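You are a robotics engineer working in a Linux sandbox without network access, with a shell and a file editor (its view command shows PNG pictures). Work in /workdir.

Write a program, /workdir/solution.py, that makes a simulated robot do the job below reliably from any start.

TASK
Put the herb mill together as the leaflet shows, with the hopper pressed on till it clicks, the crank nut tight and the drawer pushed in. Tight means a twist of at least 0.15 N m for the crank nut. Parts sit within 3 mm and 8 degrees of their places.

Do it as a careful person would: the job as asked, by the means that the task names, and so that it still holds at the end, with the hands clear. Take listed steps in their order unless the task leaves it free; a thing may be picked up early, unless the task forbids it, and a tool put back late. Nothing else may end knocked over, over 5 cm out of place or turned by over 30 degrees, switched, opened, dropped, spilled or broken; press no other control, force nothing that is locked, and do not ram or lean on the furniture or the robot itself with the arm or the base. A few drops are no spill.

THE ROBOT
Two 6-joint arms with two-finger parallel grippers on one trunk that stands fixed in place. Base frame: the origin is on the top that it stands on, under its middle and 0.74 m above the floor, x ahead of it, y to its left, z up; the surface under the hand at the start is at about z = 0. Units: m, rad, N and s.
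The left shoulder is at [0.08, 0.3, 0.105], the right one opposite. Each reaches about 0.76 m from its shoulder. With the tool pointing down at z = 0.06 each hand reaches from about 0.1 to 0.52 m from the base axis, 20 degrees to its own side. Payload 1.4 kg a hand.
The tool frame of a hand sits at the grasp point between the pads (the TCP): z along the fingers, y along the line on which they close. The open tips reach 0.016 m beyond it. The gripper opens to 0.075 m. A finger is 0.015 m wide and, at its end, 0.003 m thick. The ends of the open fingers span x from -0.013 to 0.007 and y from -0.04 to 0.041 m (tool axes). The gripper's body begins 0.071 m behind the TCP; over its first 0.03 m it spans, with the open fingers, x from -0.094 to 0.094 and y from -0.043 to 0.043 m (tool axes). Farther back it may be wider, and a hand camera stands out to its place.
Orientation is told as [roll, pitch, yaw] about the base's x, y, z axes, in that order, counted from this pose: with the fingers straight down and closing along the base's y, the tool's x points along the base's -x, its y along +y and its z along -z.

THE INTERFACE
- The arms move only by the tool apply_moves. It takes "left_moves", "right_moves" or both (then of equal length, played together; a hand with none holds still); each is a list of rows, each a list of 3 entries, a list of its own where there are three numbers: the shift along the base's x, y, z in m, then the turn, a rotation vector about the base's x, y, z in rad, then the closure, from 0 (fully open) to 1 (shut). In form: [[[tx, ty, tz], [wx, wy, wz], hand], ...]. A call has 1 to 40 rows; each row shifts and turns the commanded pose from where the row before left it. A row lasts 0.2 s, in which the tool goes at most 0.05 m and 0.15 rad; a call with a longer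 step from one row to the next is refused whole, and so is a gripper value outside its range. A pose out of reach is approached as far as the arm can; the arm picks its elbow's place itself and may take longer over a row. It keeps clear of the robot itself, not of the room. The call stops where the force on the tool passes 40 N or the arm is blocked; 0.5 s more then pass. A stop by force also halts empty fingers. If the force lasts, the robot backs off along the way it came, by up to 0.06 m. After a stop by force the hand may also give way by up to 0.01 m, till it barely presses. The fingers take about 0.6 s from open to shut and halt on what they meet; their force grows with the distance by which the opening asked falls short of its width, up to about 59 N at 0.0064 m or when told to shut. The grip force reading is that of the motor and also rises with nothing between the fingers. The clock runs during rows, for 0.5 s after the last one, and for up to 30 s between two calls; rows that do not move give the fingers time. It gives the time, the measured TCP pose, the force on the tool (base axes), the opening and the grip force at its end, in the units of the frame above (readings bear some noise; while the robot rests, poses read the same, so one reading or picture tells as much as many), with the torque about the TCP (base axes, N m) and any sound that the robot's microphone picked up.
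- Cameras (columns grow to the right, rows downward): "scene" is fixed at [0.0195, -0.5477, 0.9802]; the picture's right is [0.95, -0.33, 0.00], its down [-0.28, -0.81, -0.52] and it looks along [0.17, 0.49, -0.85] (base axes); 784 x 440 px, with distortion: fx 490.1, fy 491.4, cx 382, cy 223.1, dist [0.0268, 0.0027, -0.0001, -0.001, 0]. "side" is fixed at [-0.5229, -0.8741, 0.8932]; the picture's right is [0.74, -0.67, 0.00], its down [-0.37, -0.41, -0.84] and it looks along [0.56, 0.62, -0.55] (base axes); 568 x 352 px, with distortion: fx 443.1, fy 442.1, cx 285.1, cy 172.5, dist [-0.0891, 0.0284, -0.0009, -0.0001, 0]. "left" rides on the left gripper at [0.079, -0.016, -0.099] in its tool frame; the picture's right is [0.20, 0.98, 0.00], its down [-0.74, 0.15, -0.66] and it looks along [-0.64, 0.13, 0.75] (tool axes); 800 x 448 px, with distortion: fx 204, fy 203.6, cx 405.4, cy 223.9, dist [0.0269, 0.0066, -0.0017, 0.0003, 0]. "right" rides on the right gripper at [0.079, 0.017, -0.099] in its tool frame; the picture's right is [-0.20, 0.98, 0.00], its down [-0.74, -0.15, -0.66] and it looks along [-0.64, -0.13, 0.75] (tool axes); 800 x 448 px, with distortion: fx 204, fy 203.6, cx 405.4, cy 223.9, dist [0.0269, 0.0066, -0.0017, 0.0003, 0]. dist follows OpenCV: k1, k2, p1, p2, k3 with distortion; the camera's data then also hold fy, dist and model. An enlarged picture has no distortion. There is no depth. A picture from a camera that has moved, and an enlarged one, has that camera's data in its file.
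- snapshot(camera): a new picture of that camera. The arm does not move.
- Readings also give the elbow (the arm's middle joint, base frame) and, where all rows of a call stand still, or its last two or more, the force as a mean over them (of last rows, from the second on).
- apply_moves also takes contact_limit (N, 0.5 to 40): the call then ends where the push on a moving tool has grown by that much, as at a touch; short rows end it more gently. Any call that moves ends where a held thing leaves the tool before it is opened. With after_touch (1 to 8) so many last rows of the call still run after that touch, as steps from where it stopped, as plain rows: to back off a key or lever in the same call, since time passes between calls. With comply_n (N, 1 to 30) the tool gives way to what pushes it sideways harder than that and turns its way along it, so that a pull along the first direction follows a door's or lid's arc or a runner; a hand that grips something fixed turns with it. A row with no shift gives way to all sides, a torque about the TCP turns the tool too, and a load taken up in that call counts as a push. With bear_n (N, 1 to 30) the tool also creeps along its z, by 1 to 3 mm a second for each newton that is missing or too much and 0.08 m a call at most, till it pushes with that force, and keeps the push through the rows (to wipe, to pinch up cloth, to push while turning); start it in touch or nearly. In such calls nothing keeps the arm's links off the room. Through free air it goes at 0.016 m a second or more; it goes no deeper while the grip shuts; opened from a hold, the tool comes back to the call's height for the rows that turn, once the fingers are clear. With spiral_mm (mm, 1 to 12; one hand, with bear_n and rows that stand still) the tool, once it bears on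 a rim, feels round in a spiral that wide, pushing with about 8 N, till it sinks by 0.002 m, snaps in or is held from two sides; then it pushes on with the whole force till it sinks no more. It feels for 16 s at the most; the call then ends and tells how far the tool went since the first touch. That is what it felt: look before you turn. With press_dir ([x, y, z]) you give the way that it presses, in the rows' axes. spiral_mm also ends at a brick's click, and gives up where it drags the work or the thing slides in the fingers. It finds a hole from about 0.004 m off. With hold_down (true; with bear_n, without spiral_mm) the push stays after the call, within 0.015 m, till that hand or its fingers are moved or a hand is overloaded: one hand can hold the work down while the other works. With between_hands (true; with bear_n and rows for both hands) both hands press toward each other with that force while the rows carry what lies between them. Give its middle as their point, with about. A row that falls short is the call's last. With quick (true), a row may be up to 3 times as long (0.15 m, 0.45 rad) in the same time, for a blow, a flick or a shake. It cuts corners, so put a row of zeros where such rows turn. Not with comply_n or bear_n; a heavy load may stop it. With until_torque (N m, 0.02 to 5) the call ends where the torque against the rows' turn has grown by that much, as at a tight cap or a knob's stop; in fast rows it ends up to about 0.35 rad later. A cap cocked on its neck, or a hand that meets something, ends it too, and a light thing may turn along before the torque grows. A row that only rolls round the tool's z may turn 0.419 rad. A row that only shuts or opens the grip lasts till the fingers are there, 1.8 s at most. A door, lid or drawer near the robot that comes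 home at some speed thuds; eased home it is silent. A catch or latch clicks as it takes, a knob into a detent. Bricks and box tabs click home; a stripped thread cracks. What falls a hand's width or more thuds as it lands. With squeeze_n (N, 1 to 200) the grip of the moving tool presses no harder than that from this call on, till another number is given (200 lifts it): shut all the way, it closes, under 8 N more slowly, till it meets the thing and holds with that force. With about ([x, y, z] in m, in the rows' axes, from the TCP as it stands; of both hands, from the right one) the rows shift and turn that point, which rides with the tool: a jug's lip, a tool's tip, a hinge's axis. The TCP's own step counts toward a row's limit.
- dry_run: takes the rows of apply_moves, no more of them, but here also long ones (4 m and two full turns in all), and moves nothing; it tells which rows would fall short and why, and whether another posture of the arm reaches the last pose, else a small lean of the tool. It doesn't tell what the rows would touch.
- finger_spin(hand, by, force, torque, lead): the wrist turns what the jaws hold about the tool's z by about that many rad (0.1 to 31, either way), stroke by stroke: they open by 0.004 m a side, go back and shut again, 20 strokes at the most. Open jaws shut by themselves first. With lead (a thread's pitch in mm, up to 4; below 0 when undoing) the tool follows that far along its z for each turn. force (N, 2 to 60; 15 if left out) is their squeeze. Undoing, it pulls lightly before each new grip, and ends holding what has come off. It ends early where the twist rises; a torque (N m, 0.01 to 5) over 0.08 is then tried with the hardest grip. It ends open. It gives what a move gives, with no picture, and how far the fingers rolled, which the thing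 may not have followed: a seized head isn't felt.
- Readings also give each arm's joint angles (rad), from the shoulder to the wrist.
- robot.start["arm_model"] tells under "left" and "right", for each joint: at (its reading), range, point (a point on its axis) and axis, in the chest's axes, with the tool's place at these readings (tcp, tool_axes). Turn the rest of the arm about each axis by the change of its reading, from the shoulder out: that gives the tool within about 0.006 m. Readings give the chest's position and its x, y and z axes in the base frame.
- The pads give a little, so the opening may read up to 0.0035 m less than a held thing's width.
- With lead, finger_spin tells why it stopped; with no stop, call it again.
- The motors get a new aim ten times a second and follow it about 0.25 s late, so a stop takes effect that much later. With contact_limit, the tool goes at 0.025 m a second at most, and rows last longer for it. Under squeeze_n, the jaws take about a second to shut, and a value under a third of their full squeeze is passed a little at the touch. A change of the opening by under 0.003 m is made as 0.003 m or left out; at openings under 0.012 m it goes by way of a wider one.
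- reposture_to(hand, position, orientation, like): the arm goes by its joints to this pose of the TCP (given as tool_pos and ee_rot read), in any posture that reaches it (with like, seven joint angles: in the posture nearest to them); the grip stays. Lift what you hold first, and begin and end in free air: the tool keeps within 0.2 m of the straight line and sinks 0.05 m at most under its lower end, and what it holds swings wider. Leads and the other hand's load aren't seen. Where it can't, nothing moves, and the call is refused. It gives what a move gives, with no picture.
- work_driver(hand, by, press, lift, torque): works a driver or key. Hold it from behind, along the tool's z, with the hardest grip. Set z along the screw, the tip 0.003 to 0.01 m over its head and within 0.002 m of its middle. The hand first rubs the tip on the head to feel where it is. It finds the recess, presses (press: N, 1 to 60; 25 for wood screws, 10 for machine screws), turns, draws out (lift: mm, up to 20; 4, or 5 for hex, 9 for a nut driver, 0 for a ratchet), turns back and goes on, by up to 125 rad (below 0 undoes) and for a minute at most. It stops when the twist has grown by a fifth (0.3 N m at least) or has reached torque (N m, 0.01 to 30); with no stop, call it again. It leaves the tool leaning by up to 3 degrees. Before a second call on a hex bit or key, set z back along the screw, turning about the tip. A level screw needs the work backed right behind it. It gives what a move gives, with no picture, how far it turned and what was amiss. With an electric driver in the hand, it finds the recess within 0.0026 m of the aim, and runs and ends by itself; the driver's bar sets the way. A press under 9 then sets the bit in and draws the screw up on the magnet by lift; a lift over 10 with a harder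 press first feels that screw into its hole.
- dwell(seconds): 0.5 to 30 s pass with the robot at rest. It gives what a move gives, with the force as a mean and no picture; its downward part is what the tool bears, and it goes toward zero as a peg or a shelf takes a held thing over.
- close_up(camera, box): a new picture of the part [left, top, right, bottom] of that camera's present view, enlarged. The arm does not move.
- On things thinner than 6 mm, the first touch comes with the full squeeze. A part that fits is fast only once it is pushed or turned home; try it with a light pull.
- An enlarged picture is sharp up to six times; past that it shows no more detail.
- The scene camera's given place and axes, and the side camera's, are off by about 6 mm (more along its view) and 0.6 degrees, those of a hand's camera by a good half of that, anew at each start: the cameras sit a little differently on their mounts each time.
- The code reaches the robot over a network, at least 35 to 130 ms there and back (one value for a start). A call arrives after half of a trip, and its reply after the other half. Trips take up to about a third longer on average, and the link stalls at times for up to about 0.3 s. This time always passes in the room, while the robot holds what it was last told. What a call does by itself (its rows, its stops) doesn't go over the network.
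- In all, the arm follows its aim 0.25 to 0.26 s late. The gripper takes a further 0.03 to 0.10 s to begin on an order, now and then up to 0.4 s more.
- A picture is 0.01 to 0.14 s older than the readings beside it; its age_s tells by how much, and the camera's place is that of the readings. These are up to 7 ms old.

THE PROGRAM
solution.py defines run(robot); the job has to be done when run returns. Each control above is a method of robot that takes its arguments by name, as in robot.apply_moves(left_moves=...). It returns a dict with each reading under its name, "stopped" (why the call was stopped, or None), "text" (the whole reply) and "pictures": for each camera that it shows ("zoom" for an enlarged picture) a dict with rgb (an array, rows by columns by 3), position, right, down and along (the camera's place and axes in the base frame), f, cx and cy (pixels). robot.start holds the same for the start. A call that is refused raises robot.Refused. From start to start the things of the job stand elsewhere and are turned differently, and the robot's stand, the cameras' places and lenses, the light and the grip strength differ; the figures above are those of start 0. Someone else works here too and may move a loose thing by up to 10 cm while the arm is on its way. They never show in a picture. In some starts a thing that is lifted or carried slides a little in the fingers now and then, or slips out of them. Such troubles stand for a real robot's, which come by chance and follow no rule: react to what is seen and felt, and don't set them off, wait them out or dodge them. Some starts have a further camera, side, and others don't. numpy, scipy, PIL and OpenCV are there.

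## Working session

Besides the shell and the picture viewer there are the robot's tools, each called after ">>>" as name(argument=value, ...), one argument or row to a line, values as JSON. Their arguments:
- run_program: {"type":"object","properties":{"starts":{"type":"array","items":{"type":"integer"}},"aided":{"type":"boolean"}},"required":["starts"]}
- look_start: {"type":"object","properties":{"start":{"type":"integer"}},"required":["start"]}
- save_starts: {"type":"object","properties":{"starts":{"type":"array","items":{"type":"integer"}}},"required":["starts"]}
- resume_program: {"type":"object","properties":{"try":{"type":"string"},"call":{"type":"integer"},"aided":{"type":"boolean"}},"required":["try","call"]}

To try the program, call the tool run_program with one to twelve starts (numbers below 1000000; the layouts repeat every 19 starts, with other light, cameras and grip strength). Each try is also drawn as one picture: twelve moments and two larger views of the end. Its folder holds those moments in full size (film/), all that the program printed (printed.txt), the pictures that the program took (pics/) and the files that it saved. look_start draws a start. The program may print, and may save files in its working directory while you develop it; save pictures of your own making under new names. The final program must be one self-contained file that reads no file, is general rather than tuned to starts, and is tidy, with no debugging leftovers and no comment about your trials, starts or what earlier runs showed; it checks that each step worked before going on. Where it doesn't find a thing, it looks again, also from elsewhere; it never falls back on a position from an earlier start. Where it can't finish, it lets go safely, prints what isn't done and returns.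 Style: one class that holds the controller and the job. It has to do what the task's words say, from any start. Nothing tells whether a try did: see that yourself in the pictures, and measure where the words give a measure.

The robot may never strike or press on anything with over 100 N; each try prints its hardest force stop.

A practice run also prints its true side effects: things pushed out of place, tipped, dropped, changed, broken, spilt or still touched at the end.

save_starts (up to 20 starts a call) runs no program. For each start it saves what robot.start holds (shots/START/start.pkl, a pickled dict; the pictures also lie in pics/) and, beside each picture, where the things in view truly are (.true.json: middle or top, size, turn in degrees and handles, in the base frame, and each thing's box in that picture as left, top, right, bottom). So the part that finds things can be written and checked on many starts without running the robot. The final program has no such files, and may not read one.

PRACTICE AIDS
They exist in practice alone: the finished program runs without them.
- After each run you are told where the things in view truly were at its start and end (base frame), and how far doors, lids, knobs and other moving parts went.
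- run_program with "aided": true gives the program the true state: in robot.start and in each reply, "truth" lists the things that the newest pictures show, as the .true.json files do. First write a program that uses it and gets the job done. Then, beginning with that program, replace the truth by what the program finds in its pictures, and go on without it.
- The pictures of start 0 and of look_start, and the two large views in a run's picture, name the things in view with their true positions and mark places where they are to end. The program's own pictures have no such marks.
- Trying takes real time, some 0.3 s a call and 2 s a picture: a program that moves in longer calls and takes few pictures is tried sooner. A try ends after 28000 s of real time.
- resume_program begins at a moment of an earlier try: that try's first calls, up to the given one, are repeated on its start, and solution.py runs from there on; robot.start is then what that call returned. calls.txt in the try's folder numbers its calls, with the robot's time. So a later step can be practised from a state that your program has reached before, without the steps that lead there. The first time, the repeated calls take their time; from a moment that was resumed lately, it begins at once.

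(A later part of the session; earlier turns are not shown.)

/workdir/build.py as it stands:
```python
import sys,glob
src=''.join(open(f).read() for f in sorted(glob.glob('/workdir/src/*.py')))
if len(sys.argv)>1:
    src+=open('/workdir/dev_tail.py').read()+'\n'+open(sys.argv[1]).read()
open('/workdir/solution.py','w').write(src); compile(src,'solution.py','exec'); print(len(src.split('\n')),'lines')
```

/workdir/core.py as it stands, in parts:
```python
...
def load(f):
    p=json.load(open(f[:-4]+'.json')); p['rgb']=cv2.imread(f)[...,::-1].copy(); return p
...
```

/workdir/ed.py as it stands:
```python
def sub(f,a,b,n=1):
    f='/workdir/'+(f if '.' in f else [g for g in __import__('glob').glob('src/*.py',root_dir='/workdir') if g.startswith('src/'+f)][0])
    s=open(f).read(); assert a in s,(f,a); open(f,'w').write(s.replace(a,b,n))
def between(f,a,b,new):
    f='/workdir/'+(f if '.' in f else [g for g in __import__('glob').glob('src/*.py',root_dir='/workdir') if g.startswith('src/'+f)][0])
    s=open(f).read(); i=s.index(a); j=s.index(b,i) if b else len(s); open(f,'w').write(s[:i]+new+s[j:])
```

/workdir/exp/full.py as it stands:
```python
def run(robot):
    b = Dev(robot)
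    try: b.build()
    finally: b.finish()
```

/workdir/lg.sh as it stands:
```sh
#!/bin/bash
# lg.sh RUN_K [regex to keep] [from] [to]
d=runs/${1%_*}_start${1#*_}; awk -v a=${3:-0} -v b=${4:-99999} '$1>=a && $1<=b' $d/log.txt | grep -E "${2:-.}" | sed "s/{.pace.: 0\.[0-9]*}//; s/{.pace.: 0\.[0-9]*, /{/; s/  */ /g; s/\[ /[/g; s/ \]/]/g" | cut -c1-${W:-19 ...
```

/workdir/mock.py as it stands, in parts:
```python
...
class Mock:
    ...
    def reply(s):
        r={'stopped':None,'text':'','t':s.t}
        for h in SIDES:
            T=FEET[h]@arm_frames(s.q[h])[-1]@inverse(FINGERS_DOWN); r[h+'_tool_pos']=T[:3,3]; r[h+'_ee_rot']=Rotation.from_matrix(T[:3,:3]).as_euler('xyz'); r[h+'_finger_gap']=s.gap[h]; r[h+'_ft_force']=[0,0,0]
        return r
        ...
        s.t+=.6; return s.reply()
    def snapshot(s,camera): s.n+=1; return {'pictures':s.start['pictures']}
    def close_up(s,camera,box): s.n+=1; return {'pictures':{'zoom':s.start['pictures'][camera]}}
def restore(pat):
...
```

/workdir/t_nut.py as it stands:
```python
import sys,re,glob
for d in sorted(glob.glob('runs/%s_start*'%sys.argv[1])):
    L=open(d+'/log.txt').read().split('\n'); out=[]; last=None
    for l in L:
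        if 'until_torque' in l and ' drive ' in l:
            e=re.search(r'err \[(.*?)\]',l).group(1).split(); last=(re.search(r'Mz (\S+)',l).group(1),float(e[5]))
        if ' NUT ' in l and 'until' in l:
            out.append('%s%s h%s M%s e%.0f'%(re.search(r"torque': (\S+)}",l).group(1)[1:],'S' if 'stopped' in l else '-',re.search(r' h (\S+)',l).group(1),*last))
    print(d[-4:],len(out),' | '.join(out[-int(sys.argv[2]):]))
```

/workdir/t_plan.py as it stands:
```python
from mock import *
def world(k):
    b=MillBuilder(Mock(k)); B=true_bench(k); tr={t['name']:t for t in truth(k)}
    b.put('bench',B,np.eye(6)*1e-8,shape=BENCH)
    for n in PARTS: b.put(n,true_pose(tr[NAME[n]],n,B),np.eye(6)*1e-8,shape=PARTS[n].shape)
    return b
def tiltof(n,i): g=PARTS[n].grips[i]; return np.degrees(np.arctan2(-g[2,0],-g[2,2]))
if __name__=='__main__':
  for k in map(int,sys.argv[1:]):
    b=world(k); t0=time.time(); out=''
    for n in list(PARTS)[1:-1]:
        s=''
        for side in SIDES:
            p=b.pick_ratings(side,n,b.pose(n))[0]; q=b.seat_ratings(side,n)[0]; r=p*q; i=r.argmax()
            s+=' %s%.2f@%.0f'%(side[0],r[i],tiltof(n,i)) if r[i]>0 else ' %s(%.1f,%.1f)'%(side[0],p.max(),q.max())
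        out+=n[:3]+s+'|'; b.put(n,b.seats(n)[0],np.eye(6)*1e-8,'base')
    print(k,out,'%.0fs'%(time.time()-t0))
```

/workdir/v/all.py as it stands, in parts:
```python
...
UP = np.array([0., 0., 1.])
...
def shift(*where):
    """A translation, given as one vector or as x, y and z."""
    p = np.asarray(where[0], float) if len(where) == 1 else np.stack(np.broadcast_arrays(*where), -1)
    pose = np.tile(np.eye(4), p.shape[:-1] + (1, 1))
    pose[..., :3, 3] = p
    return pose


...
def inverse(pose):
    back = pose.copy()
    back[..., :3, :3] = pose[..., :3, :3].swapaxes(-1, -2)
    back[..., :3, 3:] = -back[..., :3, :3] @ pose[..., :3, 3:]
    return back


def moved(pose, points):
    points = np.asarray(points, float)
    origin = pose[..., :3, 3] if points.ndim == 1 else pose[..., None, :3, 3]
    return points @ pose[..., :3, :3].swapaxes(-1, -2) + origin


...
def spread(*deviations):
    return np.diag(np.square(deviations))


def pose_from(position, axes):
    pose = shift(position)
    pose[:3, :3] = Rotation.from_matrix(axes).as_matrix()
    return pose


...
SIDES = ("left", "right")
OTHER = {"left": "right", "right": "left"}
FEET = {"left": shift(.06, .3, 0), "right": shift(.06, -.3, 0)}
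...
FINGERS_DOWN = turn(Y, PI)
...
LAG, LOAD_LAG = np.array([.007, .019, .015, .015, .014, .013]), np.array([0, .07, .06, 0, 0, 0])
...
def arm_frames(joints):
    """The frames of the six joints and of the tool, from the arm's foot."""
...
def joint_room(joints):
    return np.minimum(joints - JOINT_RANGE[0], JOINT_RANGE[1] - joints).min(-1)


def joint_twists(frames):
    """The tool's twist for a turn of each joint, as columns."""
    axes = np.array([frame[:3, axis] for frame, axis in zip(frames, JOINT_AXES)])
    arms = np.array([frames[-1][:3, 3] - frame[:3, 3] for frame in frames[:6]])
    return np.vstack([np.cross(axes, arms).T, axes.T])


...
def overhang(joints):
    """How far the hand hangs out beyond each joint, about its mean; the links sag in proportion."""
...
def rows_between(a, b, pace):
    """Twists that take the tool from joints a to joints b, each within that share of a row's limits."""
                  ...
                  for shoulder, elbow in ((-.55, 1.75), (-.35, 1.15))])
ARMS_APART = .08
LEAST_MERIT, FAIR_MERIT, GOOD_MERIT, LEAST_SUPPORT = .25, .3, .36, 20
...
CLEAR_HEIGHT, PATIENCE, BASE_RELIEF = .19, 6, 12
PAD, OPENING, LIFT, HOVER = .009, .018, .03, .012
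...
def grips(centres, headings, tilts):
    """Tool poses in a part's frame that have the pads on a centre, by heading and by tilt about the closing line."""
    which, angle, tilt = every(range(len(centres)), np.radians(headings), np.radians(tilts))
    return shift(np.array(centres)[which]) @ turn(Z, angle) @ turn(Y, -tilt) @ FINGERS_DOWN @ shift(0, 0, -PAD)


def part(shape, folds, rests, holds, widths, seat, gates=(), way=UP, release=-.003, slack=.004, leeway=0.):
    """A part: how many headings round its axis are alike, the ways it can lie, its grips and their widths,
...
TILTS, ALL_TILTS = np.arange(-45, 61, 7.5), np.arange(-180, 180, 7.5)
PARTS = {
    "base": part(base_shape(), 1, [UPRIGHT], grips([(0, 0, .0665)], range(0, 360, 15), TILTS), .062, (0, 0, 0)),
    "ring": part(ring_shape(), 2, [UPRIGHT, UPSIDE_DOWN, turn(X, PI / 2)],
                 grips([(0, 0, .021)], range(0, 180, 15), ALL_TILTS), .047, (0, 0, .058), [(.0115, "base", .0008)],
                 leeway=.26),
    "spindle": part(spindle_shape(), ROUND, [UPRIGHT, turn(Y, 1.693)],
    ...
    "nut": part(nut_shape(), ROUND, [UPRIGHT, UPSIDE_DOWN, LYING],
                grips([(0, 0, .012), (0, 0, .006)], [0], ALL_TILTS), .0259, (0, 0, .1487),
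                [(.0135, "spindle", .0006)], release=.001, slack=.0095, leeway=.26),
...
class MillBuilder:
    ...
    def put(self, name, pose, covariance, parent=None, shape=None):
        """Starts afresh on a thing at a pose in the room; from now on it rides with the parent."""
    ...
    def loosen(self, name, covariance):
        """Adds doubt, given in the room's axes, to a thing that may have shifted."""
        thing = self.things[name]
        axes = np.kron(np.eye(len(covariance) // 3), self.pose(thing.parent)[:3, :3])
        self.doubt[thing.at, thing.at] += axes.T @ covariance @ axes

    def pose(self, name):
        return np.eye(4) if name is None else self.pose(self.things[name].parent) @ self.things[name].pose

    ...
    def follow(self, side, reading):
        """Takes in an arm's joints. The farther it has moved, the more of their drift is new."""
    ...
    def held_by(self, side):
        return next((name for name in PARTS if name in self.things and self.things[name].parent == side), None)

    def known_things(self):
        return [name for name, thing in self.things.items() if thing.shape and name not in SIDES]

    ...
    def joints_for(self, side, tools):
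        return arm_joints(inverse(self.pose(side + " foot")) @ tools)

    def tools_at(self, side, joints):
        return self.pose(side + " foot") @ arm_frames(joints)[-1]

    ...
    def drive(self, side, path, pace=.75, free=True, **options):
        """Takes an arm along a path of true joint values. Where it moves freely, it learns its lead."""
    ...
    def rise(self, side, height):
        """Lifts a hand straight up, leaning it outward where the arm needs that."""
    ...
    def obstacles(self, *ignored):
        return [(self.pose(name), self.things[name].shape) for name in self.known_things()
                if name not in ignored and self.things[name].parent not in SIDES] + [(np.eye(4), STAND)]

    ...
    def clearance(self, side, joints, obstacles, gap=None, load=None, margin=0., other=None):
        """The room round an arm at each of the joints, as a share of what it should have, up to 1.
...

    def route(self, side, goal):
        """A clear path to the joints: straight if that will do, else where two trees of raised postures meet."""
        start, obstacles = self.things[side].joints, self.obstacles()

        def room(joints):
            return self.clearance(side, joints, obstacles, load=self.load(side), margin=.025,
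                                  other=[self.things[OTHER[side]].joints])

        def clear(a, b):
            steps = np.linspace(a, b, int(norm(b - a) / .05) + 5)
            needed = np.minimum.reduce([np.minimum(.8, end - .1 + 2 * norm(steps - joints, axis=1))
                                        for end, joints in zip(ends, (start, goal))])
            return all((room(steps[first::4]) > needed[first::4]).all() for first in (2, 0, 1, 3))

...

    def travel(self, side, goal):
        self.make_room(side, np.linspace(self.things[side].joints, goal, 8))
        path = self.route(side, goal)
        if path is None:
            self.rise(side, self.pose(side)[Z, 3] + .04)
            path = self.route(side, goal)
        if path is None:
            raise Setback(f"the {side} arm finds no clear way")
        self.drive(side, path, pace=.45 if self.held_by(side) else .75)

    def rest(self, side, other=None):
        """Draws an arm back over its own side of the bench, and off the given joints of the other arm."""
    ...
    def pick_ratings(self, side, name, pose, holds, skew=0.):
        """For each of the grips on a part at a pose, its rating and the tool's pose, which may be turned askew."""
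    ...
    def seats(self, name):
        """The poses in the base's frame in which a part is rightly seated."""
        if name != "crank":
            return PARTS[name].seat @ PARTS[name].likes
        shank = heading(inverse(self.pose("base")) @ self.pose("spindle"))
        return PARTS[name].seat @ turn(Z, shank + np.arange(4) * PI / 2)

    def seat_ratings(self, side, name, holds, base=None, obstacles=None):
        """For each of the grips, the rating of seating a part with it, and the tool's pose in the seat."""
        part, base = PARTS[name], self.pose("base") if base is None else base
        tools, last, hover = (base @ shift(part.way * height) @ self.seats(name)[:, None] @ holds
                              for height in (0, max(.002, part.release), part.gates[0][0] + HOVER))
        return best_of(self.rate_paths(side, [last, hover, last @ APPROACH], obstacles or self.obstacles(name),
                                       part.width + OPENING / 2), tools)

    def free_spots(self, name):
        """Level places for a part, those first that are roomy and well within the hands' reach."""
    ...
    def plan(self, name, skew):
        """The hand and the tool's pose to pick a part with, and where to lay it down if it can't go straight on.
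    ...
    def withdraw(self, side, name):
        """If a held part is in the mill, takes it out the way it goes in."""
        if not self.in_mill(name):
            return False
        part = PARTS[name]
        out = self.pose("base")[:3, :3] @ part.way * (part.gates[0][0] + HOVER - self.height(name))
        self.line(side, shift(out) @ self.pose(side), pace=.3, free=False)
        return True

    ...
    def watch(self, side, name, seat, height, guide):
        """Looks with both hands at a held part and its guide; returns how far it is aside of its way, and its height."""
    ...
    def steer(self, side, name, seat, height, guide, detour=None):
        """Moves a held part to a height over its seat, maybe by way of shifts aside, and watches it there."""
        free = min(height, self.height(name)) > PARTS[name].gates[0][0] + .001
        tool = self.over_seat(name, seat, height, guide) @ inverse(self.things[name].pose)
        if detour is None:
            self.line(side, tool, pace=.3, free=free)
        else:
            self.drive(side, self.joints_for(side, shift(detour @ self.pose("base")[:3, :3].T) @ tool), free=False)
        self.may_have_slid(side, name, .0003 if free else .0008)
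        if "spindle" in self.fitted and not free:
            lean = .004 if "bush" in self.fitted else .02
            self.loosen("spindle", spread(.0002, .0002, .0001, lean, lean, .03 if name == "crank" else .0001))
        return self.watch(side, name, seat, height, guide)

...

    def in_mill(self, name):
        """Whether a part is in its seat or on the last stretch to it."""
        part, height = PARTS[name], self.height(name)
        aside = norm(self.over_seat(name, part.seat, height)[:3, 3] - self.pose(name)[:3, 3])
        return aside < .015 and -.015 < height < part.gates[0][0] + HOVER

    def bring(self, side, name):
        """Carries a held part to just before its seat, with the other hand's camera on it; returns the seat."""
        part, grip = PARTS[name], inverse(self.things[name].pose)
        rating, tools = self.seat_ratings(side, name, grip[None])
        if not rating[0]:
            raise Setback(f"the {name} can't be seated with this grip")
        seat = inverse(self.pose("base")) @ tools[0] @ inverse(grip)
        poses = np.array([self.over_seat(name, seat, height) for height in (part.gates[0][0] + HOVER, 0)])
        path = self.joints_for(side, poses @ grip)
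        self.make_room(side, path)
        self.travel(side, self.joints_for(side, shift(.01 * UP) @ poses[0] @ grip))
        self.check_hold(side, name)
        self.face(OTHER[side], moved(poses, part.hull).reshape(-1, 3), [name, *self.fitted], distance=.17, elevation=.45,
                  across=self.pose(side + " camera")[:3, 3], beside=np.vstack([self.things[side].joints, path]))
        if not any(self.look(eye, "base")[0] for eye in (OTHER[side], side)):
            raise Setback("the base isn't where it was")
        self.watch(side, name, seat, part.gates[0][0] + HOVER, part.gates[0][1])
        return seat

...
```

```bash
cd /workdir; cat > t_tmp.py <<'E'
from mock import *
b=restore('048_start100/ck_fitnut_728*')
b.things['nut'].shape=PARTS['nut'].shape
P=b.pose('nut'); print(P, b.pose('base'), moved(inverse(b.pose('bench')),P[:3,3]), moved(inverse(b.pose('base')),P[:3,3]))
print([ (n,b.pose(n)[:3,3]) for n in b.known_things()])
for side in SIDES:
    r,t=b.pick_ratings(side,'nut',P,PARTS['nut'].grips); print(side,r.round(2).reshape(2,-1))
for z in (.004,.002):
  for side in SIDES:
    r,t=b.pick_ratings(side,'nut',P,grips([(0,0,z)],[0],ALL_TILTS)); print(z,side,r.round(2))
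print(list(islice(b.free_spots('nut'),8)))
E
python3 t_tmp.py
```

```text
[[-0.9998  0.0004  0.0201  0.2562]
 [-0.0003  0.9993 -0.0364 -0.1038]
 [-0.0201 -0.0364 -0.9991  0.0119]
 [ 0.      0.      0.      1.    ]] [[-0.0645 -0.9979 -0.0004  0.3067]
 [ 0.9979 -0.0645  0.0016  0.007 ]
 [-0.0016 -0.0003  1.      0.0002]
 [ 0.      0.      0.      1.    ]] [-0.1006 -0.1089  0.012 ] [-0.1074  0.0576  0.0115]
[('bench', array([ 0.3647, -0.0028, -0.0001])), ('base', array([0.3067, 0.007 , 0.0002])), ('drawer', array([0.3165, 0.3245, 0.0061])), ('hopper', array([0.3061, 0.01  , 0.0587])), ('lid', array([0.3057, 0.0075, 0.1136])), ('crank', array([0.3048, 0.0065, 0.1371])), ('ring', array([0.3068, 0.0075, 0.0579])), ('nut', array([ 0.2562, -0.1038,  0.0119])), ('bush', array([0.307 , 0.0084, 0.0964])), ('spindle', array([0.3079, 0.0057, 0.0501]))]
left [[0.   0.   0.   0.   0.   0.   0.   0.   0.   0.   0.   0.   0.   0.   0.   0.   0.   0.   0.   0.   0.   0.   0.   0.   0.   0.   0.   0.   0.   0.   0.   0.   0.
  0.   0.   0.   0.   0.   0.   0.   0.   0.   0.   0.   0.   0.   0.   0.  ]
 [0.19 0.15 0.   0.   0.   0.   0.   0.   0.   0.   0.   0.   0.   0.   0.   0.   0.   0.   0.   0.   0.   0.   0.   0.   0.   0.   0.   0.   0.   0.   0.   0.   0.
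  0.   0.   0.   0.   0.   0.   0.   0.   0.   0.   0.   0.   0.   0.   0.  ]]
right [[0.   0.   0.   0.   0.   0.   0.   0.   0.   0.   0.   0.   0.   0.   0.   0.   0.   0.   0.   0.   0.   0.   0.   0.   0.   0.   0.   0.   0.   0.   0.   0.   0.
  0.   0.   0.   0.   0.   0.   0.   0.   0.   0.   0.   0.   0.   0.   0.  ]
 [0.29 0.13 0.08 0.   0.   0.   0.   0.   0.   0.   0.   0.   0.   0.   0.   0.   0.   0.   0.   0.   0.   0.   0.   0.   0.   0.   0.   0.   0.   0.   0.   0.   0.
  0.   0.   0.   0.   0.   0.   0.   0.   0.   0.   0.   0.   0.   0.07 0.19]]
0.004 left [0.55 0.69 0.56 0.38 0.12 0.06 0.   0.   0.   0.   0.   0.   0.   0.   0.   0.   0.   0.   0.   0.   0.   0.   0.   0.   0.   0.   0.   0.   0.   0.   0.   0.   0.
 0.   0.   0.   0.   0.   0.   0.   0.   0.   0.   0.   0.   0.2  0.36 0.54]
0.004 right [0.87 0.65 0.5  0.41 0.35 0.22 0.   0.   0.   0.   0.   0.   0.   0.   0.   0.   0.   0.   0.   0.   0.   0.   0.   0.   0.   0.   0.   0.   0.   0.   0.   0.   0.
 0.   0.   0.   0.   0.   0.   0.   0.   0.   0.   0.   0.11 0.44 0.52 0.78]
0.002 left [0.56 0.98 0.76 0.69 0.65 0.53 0.   0.   0.   0.   0.   0.   0.   0.   0.   0.   0.   0.   0.   0.   0.   0.   0.   0.   0.   0.   0.   0.   0.   0.   0.   0.   0.
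 0.   0.   0.   0.   0.   0.   0.   0.   0.   0.   0.   0.02 0.45 0.77 0.63]
0.002 right [0.96 0.92 0.75 0.67 0.81 0.58 0.   0.   0.   0.   0.   0.   0.   0.   0.   0.   0.   0.   0.   0.   0.   0.   0.   0.   0.   0.   0.   0.   0.   0.   0.   0.   0.
 0.   0.   0.   0.   0.   0.   0.   0.   0.   0.   0.   0.43 0.55 0.95 0.96]
[array([ 0.1438, -0.0062, -0.0001]), array([ 0.1314,  0.095 , -0.0001]), array([ 0.1562, -0.1074, -0.0001]), array([ 0.2913, -0.1778,  0.0079]), array([0.3384, 0.1797, 0.0079]), array([ 0.391 , -0.1853,  0.0079]), array([ 0.1788,  0.1917, -0.0001]), array([ 0.4305,  0.0724, -0.0001])]
```

```bash
cd /workdir; cat > t_lag2.py <<'E'
from core import *
D=[]
for f in sorted(glob.glob('runs/04[578]_start*/moves.pkl')):
    D.append(pickle.load(open(f,'rb')))
print(len(D))
def run(rule,show=False):
    E=[];Q=[]
    for M in D:
        st={s:dict(droop=np.zeros(6),lag=LAG.copy()) for s in SIDES}
        for side,r0,a0,s0,r1,a1,s1,err,k in M:
            h=st[side]; driven=np.abs(a1-a0)>.004
            lead=h['droop']+s1*(h['lag']+LOAD_LAG*overhang(r1))
            short=(a1-r1-lead)*driven
            if np.abs(short).max()>.07 or 'until_torque' in k: continue
            free=bool(k.get('free',True)); small=norm(r1-r0)<.15
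            if small and k.get('pace')==.3:
                J=joint_twists(arm_frames(r1)); E.append((J@short)[:3]); Q.append(short*s1)
            rule(h,short,s1,free,small)
    E=np.array(E)*1000; n=norm(E,axis=1)
    return 'n %d med %.2f p75 %.2f p90 %.2f | z med %.2f p90 %.2f'%(len(E),*np.percentile(n,[50,75,90]),*np.percentile(np.abs(E[:,2]),[50,90])), np.median(Q,0)*1000
def make(a,b,c,d,lo,hi,cl=.01):
    def rule(h,short,s,free,small):
        if free: h['droop']=h['droop']+a*short; h['lag']=h['lag']+b*short*s
        else: h['droop']=h['droop']+c*np.clip(short,-cl,cl); h['lag']=h['lag']+d*np.clip(short*s,lo,hi)
    return rule
for p in [(.4,.15,.3,0,0,0),(.4,.15,.3,.15,-.02,.005),(.4,.15,.3,.3,-.02,.005),(.4,.15,.3,.3,-.02,.01),(.4,.15,.2,.2,-.02,.01),(.3,.15,.2,.2,-.02,.01),(.3,.2,.2,.3,-.02,.007),(.3,.3,.2,.3,-.02,.007),(.3,.1,.2,.15,-.02,.007),(.2,.1,.2,.15,-.02,.007),(.2,.1,.1,.1,-.02,.007)]:
    print(p,*run(make(*p)))
E
python3 t_lag2.py
```

```text
28
(0.4, 0.15, 0.3, 0, 0, 0) n 1918 med 1.63 p75 2.60 p90 4.02 | z med 1.05 p90 3.46 [0.     0.     0.     1.1374 0.     0.    ]
(0.4, 0.15, 0.3, 0.15, -0.02, 0.005) n 1918 med 1.56 p75 2.45 p90 3.96 | z med 1.02 p90 3.45 [0.     0.     0.     0.8283 0.     0.    ]
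(0.4, 0.15, 0.3, 0.3, -0.02, 0.005) n 1918 med 1.59 p75 2.50 p90 4.02 | z med 1.01 p90 3.54 [0.     0.     0.     0.6729 0.     0.    ]
(0.4, 0.15, 0.3, 0.3, -0.02, 0.01) n 1918 med 1.57 p75 2.46 p90 4.05 | z med 1.02 p90 3.47 [0.     0.     0.     0.2867 0.     0.    ]
(0.4, 0.15, 0.2, 0.2, -0.02, 0.01) n 1918 med 1.57 p75 2.44 p90 3.96 | z med 1.01 p90 3.41 [0.     0.     0.     0.5242 0.     0.    ]
(0.3, 0.15, 0.2, 0.2, -0.02, 0.01) n 1918 med 1.64 p75 2.62 p90 4.10 | z med 1.09 p90 3.47 [0.     0.     0.     0.6756 0.     0.    ]
(0.3, 0.2, 0.2, 0.3, -0.02, 0.007) n 1918 med 1.67 p75 2.64 p90 4.17 | z med 1.08 p90 3.57 [0.     0.     0.     0.6738 0.     0.    ]
(0.3, 0.3, 0.2, 0.3, -0.02, 0.007) n 1918 med 1.67 p75 2.65 p90 4.18 | z med 1.08 p90 3.60 [0.     0.     0.     0.5307 0.     0.    ]
(0.3, 0.1, 0.2, 0.15, -0.02, 0.007) n 1918 med 1.65 p75 2.62 p90 4.05 | z med 1.11 p90 3.46 [0.     0.     0.     0.8796 0.     0.    ]
(0.2, 0.1, 0.2, 0.15, -0.02, 0.007) n 1918 med 1.78 p75 2.76 p90 4.29 | z med 1.23 p90 3.77 [0.     0.     0.     1.0373 0.     0.    ]
(0.2, 0.1, 0.1, 0.1, -0.02, 0.007) n 1918 med 1.90 p75 2.93 p90 4.27 | z med 1.31 p90 3.78 [0.     0.     0.     1.5082 0.     0.    ]
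```

```bash
cd /workdir; cp -r src src_048; cat > t_e.py <<'E'
from ed import *
sub('g','''    def travel(self, side, goal):
''','''    def lowered(self, side, path):
        """A path let down toward the bench as far as is clear, so that a load hasn't far to fall."""
        corners = np.vstack([self.things[side].joints, path])
        steps = np.vstack([np.linspace(a, b, int(norm(b - a) / .07) + 2)[1:] for a, b in zip(corners, corners[1:])])
        tools, sags, clear = self.tools_at(side, steps), np.zeros(len(steps)), np.arange(len(steps) - 1)
        while len(clear):
            joints = self.joints_for(side, shift(np.outer(sags[clear] + .015, -UP)) @ tools[clear])
            room = self.clearance(side, joints, self.obstacles(), load=self.load(side), margin=.025,
                                  other=[self.things[OTHER[side]].joints])
            clear = clear[(room > .95) & (joint_room(joints) > .1)]
            sags[clear] += .015
        ahead = np.cumsum(norm(np.diff(steps, axis=0, prepend=corners[:1]), axis=1))
        sags = np.minimum(SAG_RATE * ahead, (sags + SAG_RATE * np.abs(ahead[:, None] - ahead)).min(1))
        return self.joints_for(side, shift(np.outer(sags, -UP)) @ tools)

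    def travel(self, side, goal):
''')
sub('g','''        self.drive(side, path, pace=.45 if self.held_by(side) else .75)
''','''        if self.held_by(side):
            self.drive(side, self.lowered(side, path), pace=.45)
        else:
            self.drive(side, path)
''')
sub('e','ARMS_APART = .08','ARMS_APART, SAG_RATE = .08, .3')
sub('e','grips([(0, 0, .012), (0, 0, .006)], [0], ALL_TILTS)','grips([(0, 0, z) for z in (.012, .007, .003)], [0], ALL_TILTS)')
sub('i','''        if not self.in_mill(name):
            return False''','''        if not self.in_mill(name, .025):
            return False''')
sub('i','def in_mill(self, name):','def in_mill(self, name, within=.015):')
sub('i','return aside < .015 and','return aside < within and')
sub('i','lean = .004 if "bush" in self.fitted else .02','lean = .02 if name == "bush" else .004')
sub('i','''        self.watch(side, name, seat, part.gates[0][0] + HOVER, part.gates[0][1])
        return seat''','''        if part.gates[0][1] == "spindle":
            self.loosen("spindle", spread(.0002, .0002, .0001, .02, .02, .0001))
        self.watch(side, name, seat, part.gates[0][0] + HOVER, part.gates[0][1])
        return seat''')
E
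python3 t_e.py; cat > t_tmp.py <<'E'
from t_plan import *
for k in map(int,sys.argv[1:]):
    b=world(k)
    for s in SIDES: b.rise(s,CLEAR_HEIGHT); b.rest(s)
    for n in list(PARTS)[1:]:
        p=b.plan(n,0)
        if p and p[2] is None:
            side,tool,_=p; h=b.things[side]; b.robot.width[side]=PARTS[n].width
            b.rest(OTHER[side])
            b.follow(side,b.joints_for(side,tool)); b.put(n,b.pose(n),np.eye(6)*1e-8,side); b.follow(side,b.joints_for(side,shift(LIFT*UP)@tool)); h.gap=PARTS[n].width
            grip=inverse(b.things[n].pose); r,tools=b.seat_ratings(side,n,grip[None]); goal=b.joints_for(side,shift(.01*UP+b.pose('base')[:3,:3]@PARTS[n].way*(PARTS[n].gates[0][0]+HOVER))@tools[0])
            path=b.route(side,goal)
            if path is not None:
                t0=time.time(); low=b.lowered(side,path); dt=time.time()-t0
                P=b.tools_at(side,low); z=moved(P@b.things[n].pose,PARTS[n].hull)[...,Z].min(1)
                dense=np.vstack([np.linspace(u,v,5) for u,v in zip(np.vstack([h.joints,low]),low)])
                room=b.clearance(side,dense,b.obstacles(),load=b.load(side),margin=.025)
                rows=sum(len(rows_between(u,v,.45)) for u,v in zip(np.vstack([h.joints,low]),low)); rows0=sum(len(rows_between(u,v,.45)) for u,v in zip(np.vstack([h.joints,path]),path))
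                print(k,n,len(path),'%.1fs rows %d/%d room %.2f'%(dt,rows,rows0,room[3:-3].min()),(z*100).round().astype(int).tolist())
            b.follow(side,b.robot.q[side]); b.robot.width[side]=0
        b.put(n,b.pose('base')@b.seats(n)[0],np.eye(6)*1e-8,'base')
E
python3 t_tmp.py 0 6 13
```

```text
Traceback (most recent call last):
  File "/workdir/t_tmp.py", line 4, in <module>
    for s in SIDES: b.rise(s,CLEAR_HEIGHT); b.rest(s)
                    ~~~~~~^^^^^^^^^^^^^^^^
  File "/workdir/v/all.py", line 1209, in rise
    self.drive(side, path[1::2] + path[-1:])
    ~~~~~~~~~~^^^^^^^^^^^^^^^^^^^^^^^^^^^^^^
  File "/workdir/v/all.py", line 1149, in drive
    self.reset_aim(side)
    ~~~~~~~~~~~~~~^^^^^^
  File "/workdir/v/all.py", line 1137, in reset_aim
    self.read(self.robot.reposture_to(hand=side, position=pose[:3, 3].tolist(), orientation=angles.tolist()))
              ^^^^^^^^^^^^^^^^^^^^^^^
AttributeError: 'Mock' object has no attribute 'reposture_to'
```

```bash
cd /workdir; python3 - <<'E'
from ed import *
sub('mock.py','''    def snapshot(s,camera)''','''    def reposture_to(s,hand,position,orientation):
        s.cmd[hand]=inverse(FEET[hand])@pose_from(position,Rotation.from_euler('xyz',orientation).as_matrix())@FINGERS_DOWN; return s.reply()
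    def snapshot(s,camera)''')
E
python3 t_tmp.py 0 6 13
```

```text
0 ring 3 0.0s rows 33/19 room 0.85 [3, 2, 3, 3, 2, 3, 3, 5, 7, 7, 8, 8, 8, 8, 9, 9, 9, 9, 9, 9, 9, 9, 9, 9, 9]
0 spindle 3 0.0s rows 33/23 room 0.97 [3, 4, 4, 5, 4, 4, 3, 2, 3, 4, 5, 8, 8, 10, 11, 11, 11, 10]
0 hopper 1 0.0s rows 24/15 room 0.77 [5, 7, 6, 5, 5, 4, 7, 10, 13, 16, 17, 18]
0 bush 4 0.0s rows 24/17 room 0.84 [3, 5, 5, 9, 10, 10, 11, 15, 14, 17, 18, 20, 19, 19, 19, 19, 18]
0 lid 6 0.0s rows 32/24 room 0.86 [4, 3, 4, 4, 3, 4, 4, 4, 4, 4, 3, 4, 3, 4, 5, 5, 7, 10, 12, 13, 13, 14, 16, 18, 18, 18, 18, 18]
0 crank 3 0.0s rows 31/18 room 0.84 [4, 4, 4, 4, 3, 4, 6, 9, 11, 14, 15, 15, 17, 18, 19, 18]
0 nut 2 0.0s rows 34/26 room 0.82 [5, 4, 5, 4, 5, 4, 5, 4, 5, 4, 4, 4, 4, 4, 6, 9, 12, 15, 18, 18, 19, 18, 19, 18, 18, 19, 19, 19, 18]
6 ring 2 0.0s rows 19/10 room 0.91 [4, 3, 4, 4, 3, 5, 7, 8, 8, 9, 9, 9, 9, 9, 9, 9, 9, 9]
6 spindle 2 0.0s rows 34/23 room 0.83 [4, 3, 4, 4, 3, 4, 4, 4, 4, 5, 5, 5, 4, 4, 3, 4, 6, 8, 10, 10, 10]
6 hopper 3 0.0s rows 35/24 room 0.72 [3, 4, 3, 4, 7, 9, 10, 10, 9, 8, 7, 7, 10, 13, 16, 18, 17, 18]
6 bush 2 0.0s rows 29/18 room 0.80 [3, 4, 3, 4, 3, 4, 3, 4, 3, 4, 5, 4, 5, 4, 6, 8, 11, 13, 15, 16, 18, 18, 18]
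6 lid 3 0.0s rows 36/27 room 0.92 [5, 4, 3, 4, 4, 3, 4, 5, 7, 8, 9, 11, 14, 15, 14, 15, 15, 14, 15, 18, 19, 19, 19, 18, 19, 17, 18, 18, 18, 18, 18, 18]
6 crank 2 0.0s rows 64/43 room 0.96 [4, 4, 3, 4, 4, 5, 4, 4, 5, 4, 4, 5, 4, 4, 3, 4, 5, 4, 3, 4, 4, 7, 10, 13, 13, 14, 15, 17, 18, 19, 19, 19, 19, 18]
6 nut 3 0.0s rows 37/22 room 0.88 [4, 3, 4, 4, 4, 4, 5, 4, 3, 4, 4, 4, 7, 9, 12, 15, 18, 18, 18]
6 drawer 4 0.0s rows 45/34 room 0.54 [4, 4, 4, 5, 3, 3, 4, 4, 4, 4, 4, 4, 4, 4, 4, 4, 4, 4, 4, 4, 5, 5, 5, 5, 6, 5, 5, 5, 5, 4, 4, 4, 4, 3, 3, 3, 3, 2]
13 ring 2 0.0s rows 29/20 room 0.87 [4, 4, 3, 4, 4, 4, 4, 3, 3, 4, 4, 4, 5, 3, 4, 4, 4, 5, 7, 9, 9, 9, 9, 9, 9, 9, 9]
13 spindle 3 0.0s rows 18/11 room 0.84 [3, 4, 3, 3, 3, 3, 4, 3, 3, 5, 7, 8, 8, 9, 10, 10, 10, 10]
13 hopper 2 0.0s rows 32/22 room 0.82 [4, 3, 6, 7, 8, 8, 7, 7, 6, 7, 10, 12, 15, 18, 18, 17, 18, 18, 17, 18]
13 bush 2 0.0s rows 39/20 room 0.82 [4, 5, 4, 4, 4, 3, 4, 4, 5, 4, 4, 4, 3, 4, 4, 3, 4, 4, 3, 4, 4, 6, 7, 10, 12, 14, 15, 15, 17, 18, 18, 19, 19, 18, 18]
13 lid 2 0.0s rows 21/12 room 0.85 [3, 4, 4, 4, 5, 4, 7, 10, 13, 14, 14, 15, 17, 17, 18, 18, 18]
13 nut 6 0.0s rows 38/27 room 0.82 [4, 4, 3, 4, 5, 4, 5, 4, 4, 4, 4, 4, 3, 4, 3, 4, 4, 6, 9, 11, 13, 15, 17, 18, 18, 18, 18, 18, 18, 18, 18, 18]
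13 drawer 5 0.0s rows 58/31 room 0.51 [4, 5, 3, 4, 4, 4, 3, 4, 4, 4, 4, 3, 3, 4, 4, 4, 4, 4, 4, 4, 4, 4, 4, 4, 4, 4, 4, 3, 2, 2, 4, 4, 3, 3, 3, 3, 4, 4, 4, 3, 5, 4, 4, 4, 4, 5, 5, 4, 4, 4, 4, 4, 4, 3, 3, 3, 3, 2]
```

```bash
cd /workdir; python3 - <<'E'
from ed import *
sub('g','sags[clear] + .015','sags[clear] + .005'); sub('g','sags[clear] += .015','sags[clear] += .005'); sub('g','(room > .95) & (joint_room','(room >= 1) & (joint_room')
sub('g','''            room = self.clearance(side, joints, self.obstacles(), load=self.load(side), margin=.025,
                                  other=[self.things[OTHER[side]].joints])
            clear = clear[(room >= 1) & (joint_room(joints) > .1)]
''','''            clear = clear[(self.room_round(side, joints) >= 1) & (joint_room(joints) > .1)]
''')
between('g','''    def route(self, side, goal):''','''        def clear(a, b):''','''    def room_round(self, side, joints):
        """The clearance of an arm on its way, with its load, at each of the joints."""
        return self.clearance(side, joints, self.obstacles(), load=self.load(side), margin=.025,
                              other=[self.things[OTHER[side]].joints])

    def route(self, side, goal):
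        """A clear path to the joints: straight if that will do, else where two trees of raised postures meet."""
        start, room = self.things[side].joints, partial(self.room_round, side)

''')
E
time python3 t_tmp.py 6; W=260 ./lg.sh 048_101 'PLAN|SETB|REPLY|HELD|FREE|IDENT|drive' 157 205 | cut -c1-150; grep IDENT runs/048_start101/log.txt | tail -32 | sed 's/  */ /g' | cut -c1-150 | head -14
```

```text
6 ring 2 0.0s rows 19/10 room 0.91 [3, 3, 3, 3, 3, 4, 7, 8, 8, 9, 9, 9, 9, 9, 9, 9, 9, 9]
6 spindle 2 0.1s rows 33/23 room 0.83 [3, 3, 4, 3, 4, 4, 3, 4, 3, 5, 5, 4, 4, 3, 3, 3, 5, 7, 10, 10, 10]
6 hopper 3 0.1s rows 35/24 room 0.72 [3, 3, 3, 4, 7, 9, 9, 9, 8, 7, 6, 7, 10, 13, 16, 18, 17, 18]
6 bush 2 0.1s rows 28/18 room 0.80 [4, 4, 3, 4, 3, 4, 3, 4, 3, 4, 4, 4, 4, 4, 5, 7, 10, 12, 14, 15, 17, 18, 18]
6 lid 3 0.1s rows 35/27 room 0.92 [4, 4, 3, 4, 4, 4, 3, 5, 6, 7, 8, 11, 14, 14, 14, 15, 15, 14, 15, 17, 18, 18, 18, 18, 18, 18, 18, 18, 18, 18, 18, 18]
6 crank 2 0.1s rows 64/43 room 0.97 [4, 3, 3, 4, 4, 4, 4, 4, 4, 4, 4, 4, 4, 4, 3, 3, 4, 3, 3, 3, 4, 7, 9, 12, 14, 14, 15, 17, 18, 19, 19, 19, 19, 18]
6 nut 3 0.1s rows 29/22 room 0.81 [4, 3, 4, 4, 3, 4, 4, 3, 3, 4, 4, 3, 6, 9, 11, 14, 17, 18, 18]
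6 drawer 4 0.0s rows 46/34 room 0.54 [4, 4, 3, 4, 4, 3, 4, 4, 4, 4, 4, 4, 4, 4, 3, 3, 3, 3, 4, 4, 4, 4, 7, 6, 6, 5, 5, 5, 5, 4, 4, 4, 4, 3, 3, 3, 3, 2]
 157 223.6 PLAN hopper skew 0 err ? ('left', 'tilt 27', None) 0s
 159 228.5 drive left by [152.9 345.7 -57.7] to [502.3 336.6 105.] err [1.8 -1.7 1.8 -1.5 -3.7 -2.9] dq [-3.4 3.3 -10.9 4. 1.4 -1.3] F [-1.4 -1.2 1.1]
 160 228.5 SETBACK fit hopper Setback("the hopper isn't where it was") ['fit', 'pick', 'reach_to']
 160 228.5 FREE left None gap 20.3
 162 232.1 drive left by [-18.2 -0.2 35.6] to [485.9 334.7 142.2] err [2.9 -0.3 5.1 1.5 -17.3 -1.5] dq [-1.3 -3.1 -11.1 -3.1 -0. 0.3] F [0.9 -0.6 -1.3
 163 233.5 drive left by [-0. -0. 50.] to [488.9 334.4 197.3] err [1.9 0.5 0.4 0.2 -8.8 2.] dq [0.9 -0.9 2.2 -10.2 -0.1 -1.2] F [-6.4 -2.2 -4.2] Mz 0.
 163 233.5 FREE right None gap 75.1
 165 236.6 drive right by [-24.1 -18.8 25.8] to [277.4 -208.6 170.4] err [0.3 0.2 0.6 -1.6 -4.7 4.2] dq [1.1 -0.1 -1.3 -1.6 -1. -3.8] F [-0.4 2.4 -3.3
 166 237.7 drive right by [-0. 0. 20.] to [277.7 -208.4 191.] err [1.2 -0.7 1.1 1.4 -4. -2.5] dq [-4.6 1.7 -2.6 -2.7 -2.5 -0.6] F [-2.5 1.8 -3.3] Mz -
 167 240.5 drive left by [-243. -33.5 61.4] to [247.1 301.8 259.2] err [-1.1 0.4 -0.2 -4.5 -1.7 3.5] dq [6.3 -5.3 3.3 0.3 5.2 -0.4] F [1.2 3. 3.2] Mz 
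 168 242.8 drive right by [-18.9 -89.1 63.9] to [259.8 -298.3 255.9] err [1. 0. -0.6 0. 4.6 -4.] dq [1.9 6.2 -1.7 0.1 3.5 4.7] F [-0.6 -1.6 -3.5] Mz 0
 169 245.7 drive left by [87.2 -242.5 -75.] to [333.1 59.5 183.9] err [2.8 -2.3 6.4 -2.4 -21. 2.1] dq [-6.3 -0.7 -19.6 -0.1 -11.4 -2.8] F [-0.6 2. -0.
 171 248.7 drive left by [-16.9 -106.7 47.7] to [318.9 -49.4 237.8] err [-0.2 -0.5 -4.1 11.7 3.4 -4.] dq [-2. 5.5 6.1 -1.8 -2.1 3.7] F [-1.3 6.1 -5.] 
 173 252.6 drive left by [-71.3 351.4 25.9] to [247.1 301.8 259.6] err [-1.1 -0.9 -0.8 -8.4 -7.1 2.2] dq [1.9 -11.8 11.5 -6.9 6.4 -5.4] F [0.3 -2.2 3.
 174 255.6 drive left by [211.9 114.3 -62.8] to [457.9 415.1 195.9] err [-1.4 -1.1 -0.9 -3.2 7.2 -3.3] dq [-1.5 -2. 5.7 3.2 3. 1.1] F [-7.3 -1.8 -3.8]
 176 259.6 drive left by [66.6 -51.9 -25.6] to [523.8 361. 170.7] err [2.2 1.3 -1.3 3.8 0.4 -1.3] dq [0.3 15.5 -22.3 6.6 -3. 2.8] F [-6.7 -2.2 -3.5] M
 178 266.2 drive left by [-138.6 -42.7 94.8] to [387.1 319.3 263.9] err [5.2 -1.4 1.2 -7.3 -22. 4.6] dq [-0.2 4.9 -3.1 -22.8 -0.5 -5.4] F [4. -0.4 2.7
 180 271.0 drive left by [-145.5 -15.2 -6.7] to [247.2 301.9 259.6] err [-1.4 -0.3 -2.1 -4.5 2.2 8.8] dq [-1. -7. 11. -1.8 -2.4 -10.5] F [1.2 0.8 3.2]
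 182 275.0 drive left by [299.8 106.8 -84.8] to [545.5 408.4 172.8] err [-4.5 -1.2 -4.5 -2.2 17.8 1.9] dq [-0.5 -6.6 15. 9.5 -4.9 1.8] F [-5.3 -3.2 -2
 184 281.6 drive left by [116.7 -6.4 -54.1] to [657.9 400. 113.2] err [-0.9 1.3 -0.7 2.6 10.4 0.9] dq [1.5 8.5 -18.2 20.2 -2.8 3.3] F [-8.4 -1.3 -2.3]
 185 281.6 IDENT ['hopper'] [595.2 376.8 -0.] -> hopper ? hopper+1:192/0.57 hopper-1:8/0.22 hopper+0:7/0.21 hopper+1:153/0.51
 185 281.6 PLAN hopper skew 0 err ? ('left', 'tilt 38', None) 0s
 187 286.6 drive left by [-98.7 14.5 -18.1] to [557.4 414.6 95.] err [-0.1 1.6 -2.6 3.8 3. 0.8] dq [1.8 3.8 3.8 -5.6 -2.8 3.5] F [7.3 1. 1.7] Mz -0.06
 189 288.7 drive left by [12.5 0.5 -17.4] to [571.1 417.9 76.1] err [-2.2 -0.5 -1.2 2.7 4. 1.5] dq [-1.4 -6.1 13. -3.5 -4.5 -0.2] F [-6.9 -0.8 -0.9] M
 191 290.0 drive left by [9.7 2.7 -9.6] to [579. 420. 65.8] err [-2.8 -0.7 -1.9 -6.3 8. -5.2] dq [2.1 -3.3 8.7 3.6 7.9 3.] F [-7.6 -1.6 -0.9] Mz 0.1 
 192 291.0 drive left by [2.8 0.7 1.9] to [579. 420. 65.8] err [-0.7 -0.1 -0.9 -0. -2. 2.8] dq [-0.2 -3.9 10.6 -8.6 -1.5 -2.6] F [-5.9 -0.3 -0.5] Mz -
 194 292.1 drive left by [2. 0.4 -2.] to [580.7 420.5 63.5] err [2. 0.6 0.9 2.4 -6.3 -0.1] dq [-0. 2.5 -4.7 -4.5 -0.8 0.7] F [-7. -0.4 -1.1] Mz 0.03 
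 195 293.0 drive left by [-2. -0.6 -0.9] to [580.7 420.5 63.5] err [0.9 -0.2 0.4 1.8 -3.5 -2.1] dq [-0.8 -0. 0. -3.8 0. 1.6] F [5.8 1.5 0.1] Mz 0.02 
 197 296.3 drive left by [-0. -0. 30.] to [581. 420.1 93.2] err [-3.4 -0.9 -8.8 -4. 28.1 -3.2] dq [-0.5 12.9 1.7 13.6 0. 3.2] F [0.7 -1. -4.9] Mz 0.01
 198 296.3 HELD hopper True gap 3.1 ?
 199 299.8 REPLY ['stopped in row 10 (left hand): the held thing left the tool; the commanded pose is now the measured one']
 199 299.8 drive left by [-189.9 -403.5 162.4] to [387.6 15.8 247.1] err [169.3 268.2 -47.7 -188.2 -130.7 493.3] dq [742. 33.9 259.8 -463.7 254.2 101.
 199 299.8 SETBACK fit hopper Setback('the left arm was stopped in row 10 (left hand): the held thing left the tool; the commanded pose is now the mea
 199 299.8 FREE left hopper gap 0.0
 199 299.8 FREE right None gap 75.1
 201 303.6 drive left by [-309.8 18. 59.5] to [247.2 302. 258.9] err [0.5 -0. 4.4 3.4 -29.6 -4.2] dq [-2.1 -15.7 -0.2 -13.7 -1.4 3.8] F [0.8 0.8 3.2] 
 202 306.4 drive left by [85.4 -242.3 -79.7] to [333.1 59.7 183.6] err [4. -0.2 7.6 -5. -19.9 -0.] dq [3.5 0.9 -25.6 6.6 -2.5 6.] F [-1.3 0.5 0.8] Mz 
 204 309.4 drive left by [-18. -108.7 46.7] to [318.9 -49.3 237.6] err [-0.4 -0.4 -4.9 6.4 8.7 1.1] dq [-0.2 3.8 10.8 -3.1 3.4 -3.1] F [-1. 5.7 -5.2] 
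 440 820.1 IDENT ['hopper'] [572.8 239.6 -0.1] -> None hopper-1:62/0.44 hopper+0:17/0.32 hopper+1:-11/0.17 hopper+0:-11/0.15
 444 828.7 IDENT ['hopper'] [541. 234.4 -0.1] -> None hopper+0:9/0.26 hopper-1:-25/0.13 hopper+1:-28/0.13 hopper+0:-62/0.08
 446 831.1 IDENT ['hopper'] [604.7 244.8 -0.1] -> None hopper-1:39/0.33 hopper+0:-8/0.15 hopper+1:-32/0.12 hopper+0:-13/0.14
 447 831.1 IDENT ['hopper'] [561.9 211.2 -0.1] -> None hopper-1:85/0.45 hopper+0:-1/0.19 hopper+1:-8/0.18 hopper+0:-17/0.14
 469 892.6 IDENT ['hopper'] [576.6 228. -0.1] -> None hopper-1:103/0.61 hopper+0:-4/0.18 hopper+1:-8/0.18 hopper+0:-6/0.14
 471 895.3 IDENT ['hopper'] [539.2 262.6 -0.1] -> None hopper+0:1/0.21 hopper-1:-37/0.08 hopper+1:-61/0.05 hopper+0:-46/0.02
 472 895.3 IDENT ['hopper'] [544.4 230.8 -0.1] -> None hopper-1:80/0.58 hopper+0:19/0.35 hopper+1:-31/0.11 hopper+0:-27/0.08
 474 900.3 IDENT ['hopper'] [571. 267.8 -0.1] -> None hopper+0:-1/0.19 hopper-1:-46/0.07 hopper+1:-49/0.09 hopper+0:-36/0.07
 497 962.5 IDENT ['hopper'] [576.5 228. -0.1] -> None hopper-1:101/0.60 hopper+1:7/0.22 hopper+0:-1/0.19 hopper+0:-6/0.14
 501 970.4 IDENT ['hopper'] [539.1 262.6 -0.1] -> None hopper+0:68/0.50 hopper-1:-46/0.07 hopper+1:-63/0.04 hopper+0:-38/0.08
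 503 974.5 IDENT ['hopper'] [544.4 230.8 -0.1] -> None hopper-1:98/0.60 hopper+0:-3/0.19 hopper+1:-32/0.12 hopper+0:-21/0.11
 505 977.3 IDENT ['hopper'] [571. 267.8 -0.1] -> None hopper+0:-9/0.13 hopper-1:-24/0.13 hopper+1:-51/0.08 hopper+0:-25/0.11
 528 1031.0 IDENT ['hopper'] [579.6 225.5 -0.1] -> None hopper-1:103/0.61 hopper+0:-1/0.20 hopper+1:-9/0.18 hopper+0:-6/0.17
 530 1034.3 IDENT ['hopper'] [550.9 244.4 -0.1] -> None hopper-1:94/0.54 hopper+0:-6/0.17 hopper+1:-29/0.13 hopper+0:-15/0.14
real	0m4.417s
user	0m4.740s
sys	0m0.130s
```

```bash
cd /workdir; python3 build.py exp/full.py; grep -h "heard" runs/048_start*/log.txt | grep -o "snap\|pop\|thud\|crack" | sort | uniq -c; grep -h LEAN runs/048_start*/log.txt | sed 's/  */ /g' | cut -c1-120; python3 t_nut.py 048 6 | cut -c1-250
```

```text
2367 lines
      8 snap
 784 1197.7 LEAN True [ 1.4 2.3 29.8] base [1.9 1.9] sd [0.3 0.3 0.4]
 804 1230.2 LEAN True [ 0.3 2.1 31.7] base [0.8 1.6] sd [0.3 0.3 0.3]
 823 1257.0 LEAN True [ 2. 2.2 30.2] base [2.5 1.6] sd [0.4 0.4 0.4]
 840 1280.7 LEAN True [ 1.2 1.3 28.8] base [1.7 0.7] sd [0.4 0.4 0.4]
 802 1249.1 LEAN True [-1.5 1.3 30.1] base [-1.9 0.9] sd [0.3 0.3 0.4]
 820 1279.0 LEAN True [-1.8 1.5 30.4] base [-2.1 1.1] sd [0.4 0.3 0.4]
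 836 1304.3 LEAN True [-0.4 0.5 28.4] base [-0.7 0.1] sd [0.4 0.3 0.4]
 759 1165.7 LEAN True [ 3.2 -1. 29.2] base [ 2.8 -0.7] sd [0.4 0.3 0.4]
 778 1194.5 LEAN True [ 1.8 0.2 31.1] base [1.4 0.6] sd [0.3 0.5 0.5]
 798 1217.5 LEAN True [ 2.3 -0.4 31. ] base [ 1.7 -0. ] sd [0.3 0.3 0.4]
 816 1239.4 LEAN True [ 2.1 -0.1 30.4] base [1.5 0.4] sd [0.3 0.3 0.4]
 691 1024.2 LEAN True [ 0.9 0.3 31.5] base [0.3 0.5] sd [0.4 0.3 0.5]
 762 1167.8 LEAN True [-0.4 0.7 28.1] base [-1.8 -1.4] sd [0.3 0.3 0.3]
 746 1091.4 LEAN True [ 1.3 -1.1 29.6] base [ 0.8 -0.5] sd [0.3 0.3 0.4]
 767 1124.6 LEAN True [ 2.1 -0.7 29.5] base [ 1.6 -0.1] sd [0.3 0.5 0.5]
 789 1152.3 LEAN True [ 1.6 -0.6 30.6] base [ 1.1 -0. ] sd [0.3 0.5 0.5]
 671 992.6 LEAN True [ 1.5 -0.7 29.3] base [ 2.4 -0.1] sd [0.3 0.4 0.5]
 693 1029.1 LEAN True [ 2.1 -0. 31.7] base [3. 0.6] sd [0.3 0.4 0.4]
 714 1061.7 LEAN True [ 1.7 -0.9 31.2] base [ 2.6 -0.3] sd [0.3 0.4 0.4]
t100 0 
t101 0 
t102 26 .25- h1.1 M0.1 e2 | .25- h0.9 M0.13 e4 | .25- h0.6 M0.11 e-2 | .25- h0.2 M0.13 e7 | .25S h-0.1 M-0.1 e1159 | .25S h-0.1 M0.02 e772
t104 23 .25- h0.5 M0.1 e-6 | .25- h0.0 M0.09 e-6 | .25- h-0.1 M0.09 e-2 | .25- h-0.5 M0.09 e4 | .25S h-0.7 M-0.07 e361 | .25S h-0.7 M-0.19 e269
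t107 23 .25- h1.1 M0.09 e3 | .25- h0.7 M0.14 e3 | .25- h0.4 M0.13 e6 | .25- h0.1 M0.2 e8 | .25S h-0.1 M-0.05 e822 | .25S h-0.1 M-0.14 e856
t108 0 
rt92 22 .25- h1.8 M0.12 e1 | .25- h1.5 M0.09 e6 | .25- h1.2 M0.1 e-1 | .25- h0.9 M0.09 e1 | .25S h0.6 M-0.05 e183 | .25S h0.5 M-0.03 e844
rt94 22 .25- h2.3 M0.05 e1 | .25- h1.9 M0.08 e1 | .25- h1.7 M0.08 e3 | .25- h1.4 M0.11 e2 | .25S h1.2 M-0.11 e175 | .25S h1.1 M-0.08 e831
rt95 20 .25- h1.7 M0.13 e3 | .25- h1.4 M0.11 e5 | .25- h1.0 M0.13 e5 | .25- h0.7 M0.09 e10 | .25S h0.5 M-0.15 e221 | .25S h0.5 M-0.08 e650
rt99 23 .25- h0.8 M0.12 e5 | .25- h0.5 M0.11 e12 | .25- h0.3 M0.1 e1 | .25- h-0.0 M0.13 e7 | .25S h-0.4 M-0.1 e897 | .25S h-0.4 M0.03 e710
```

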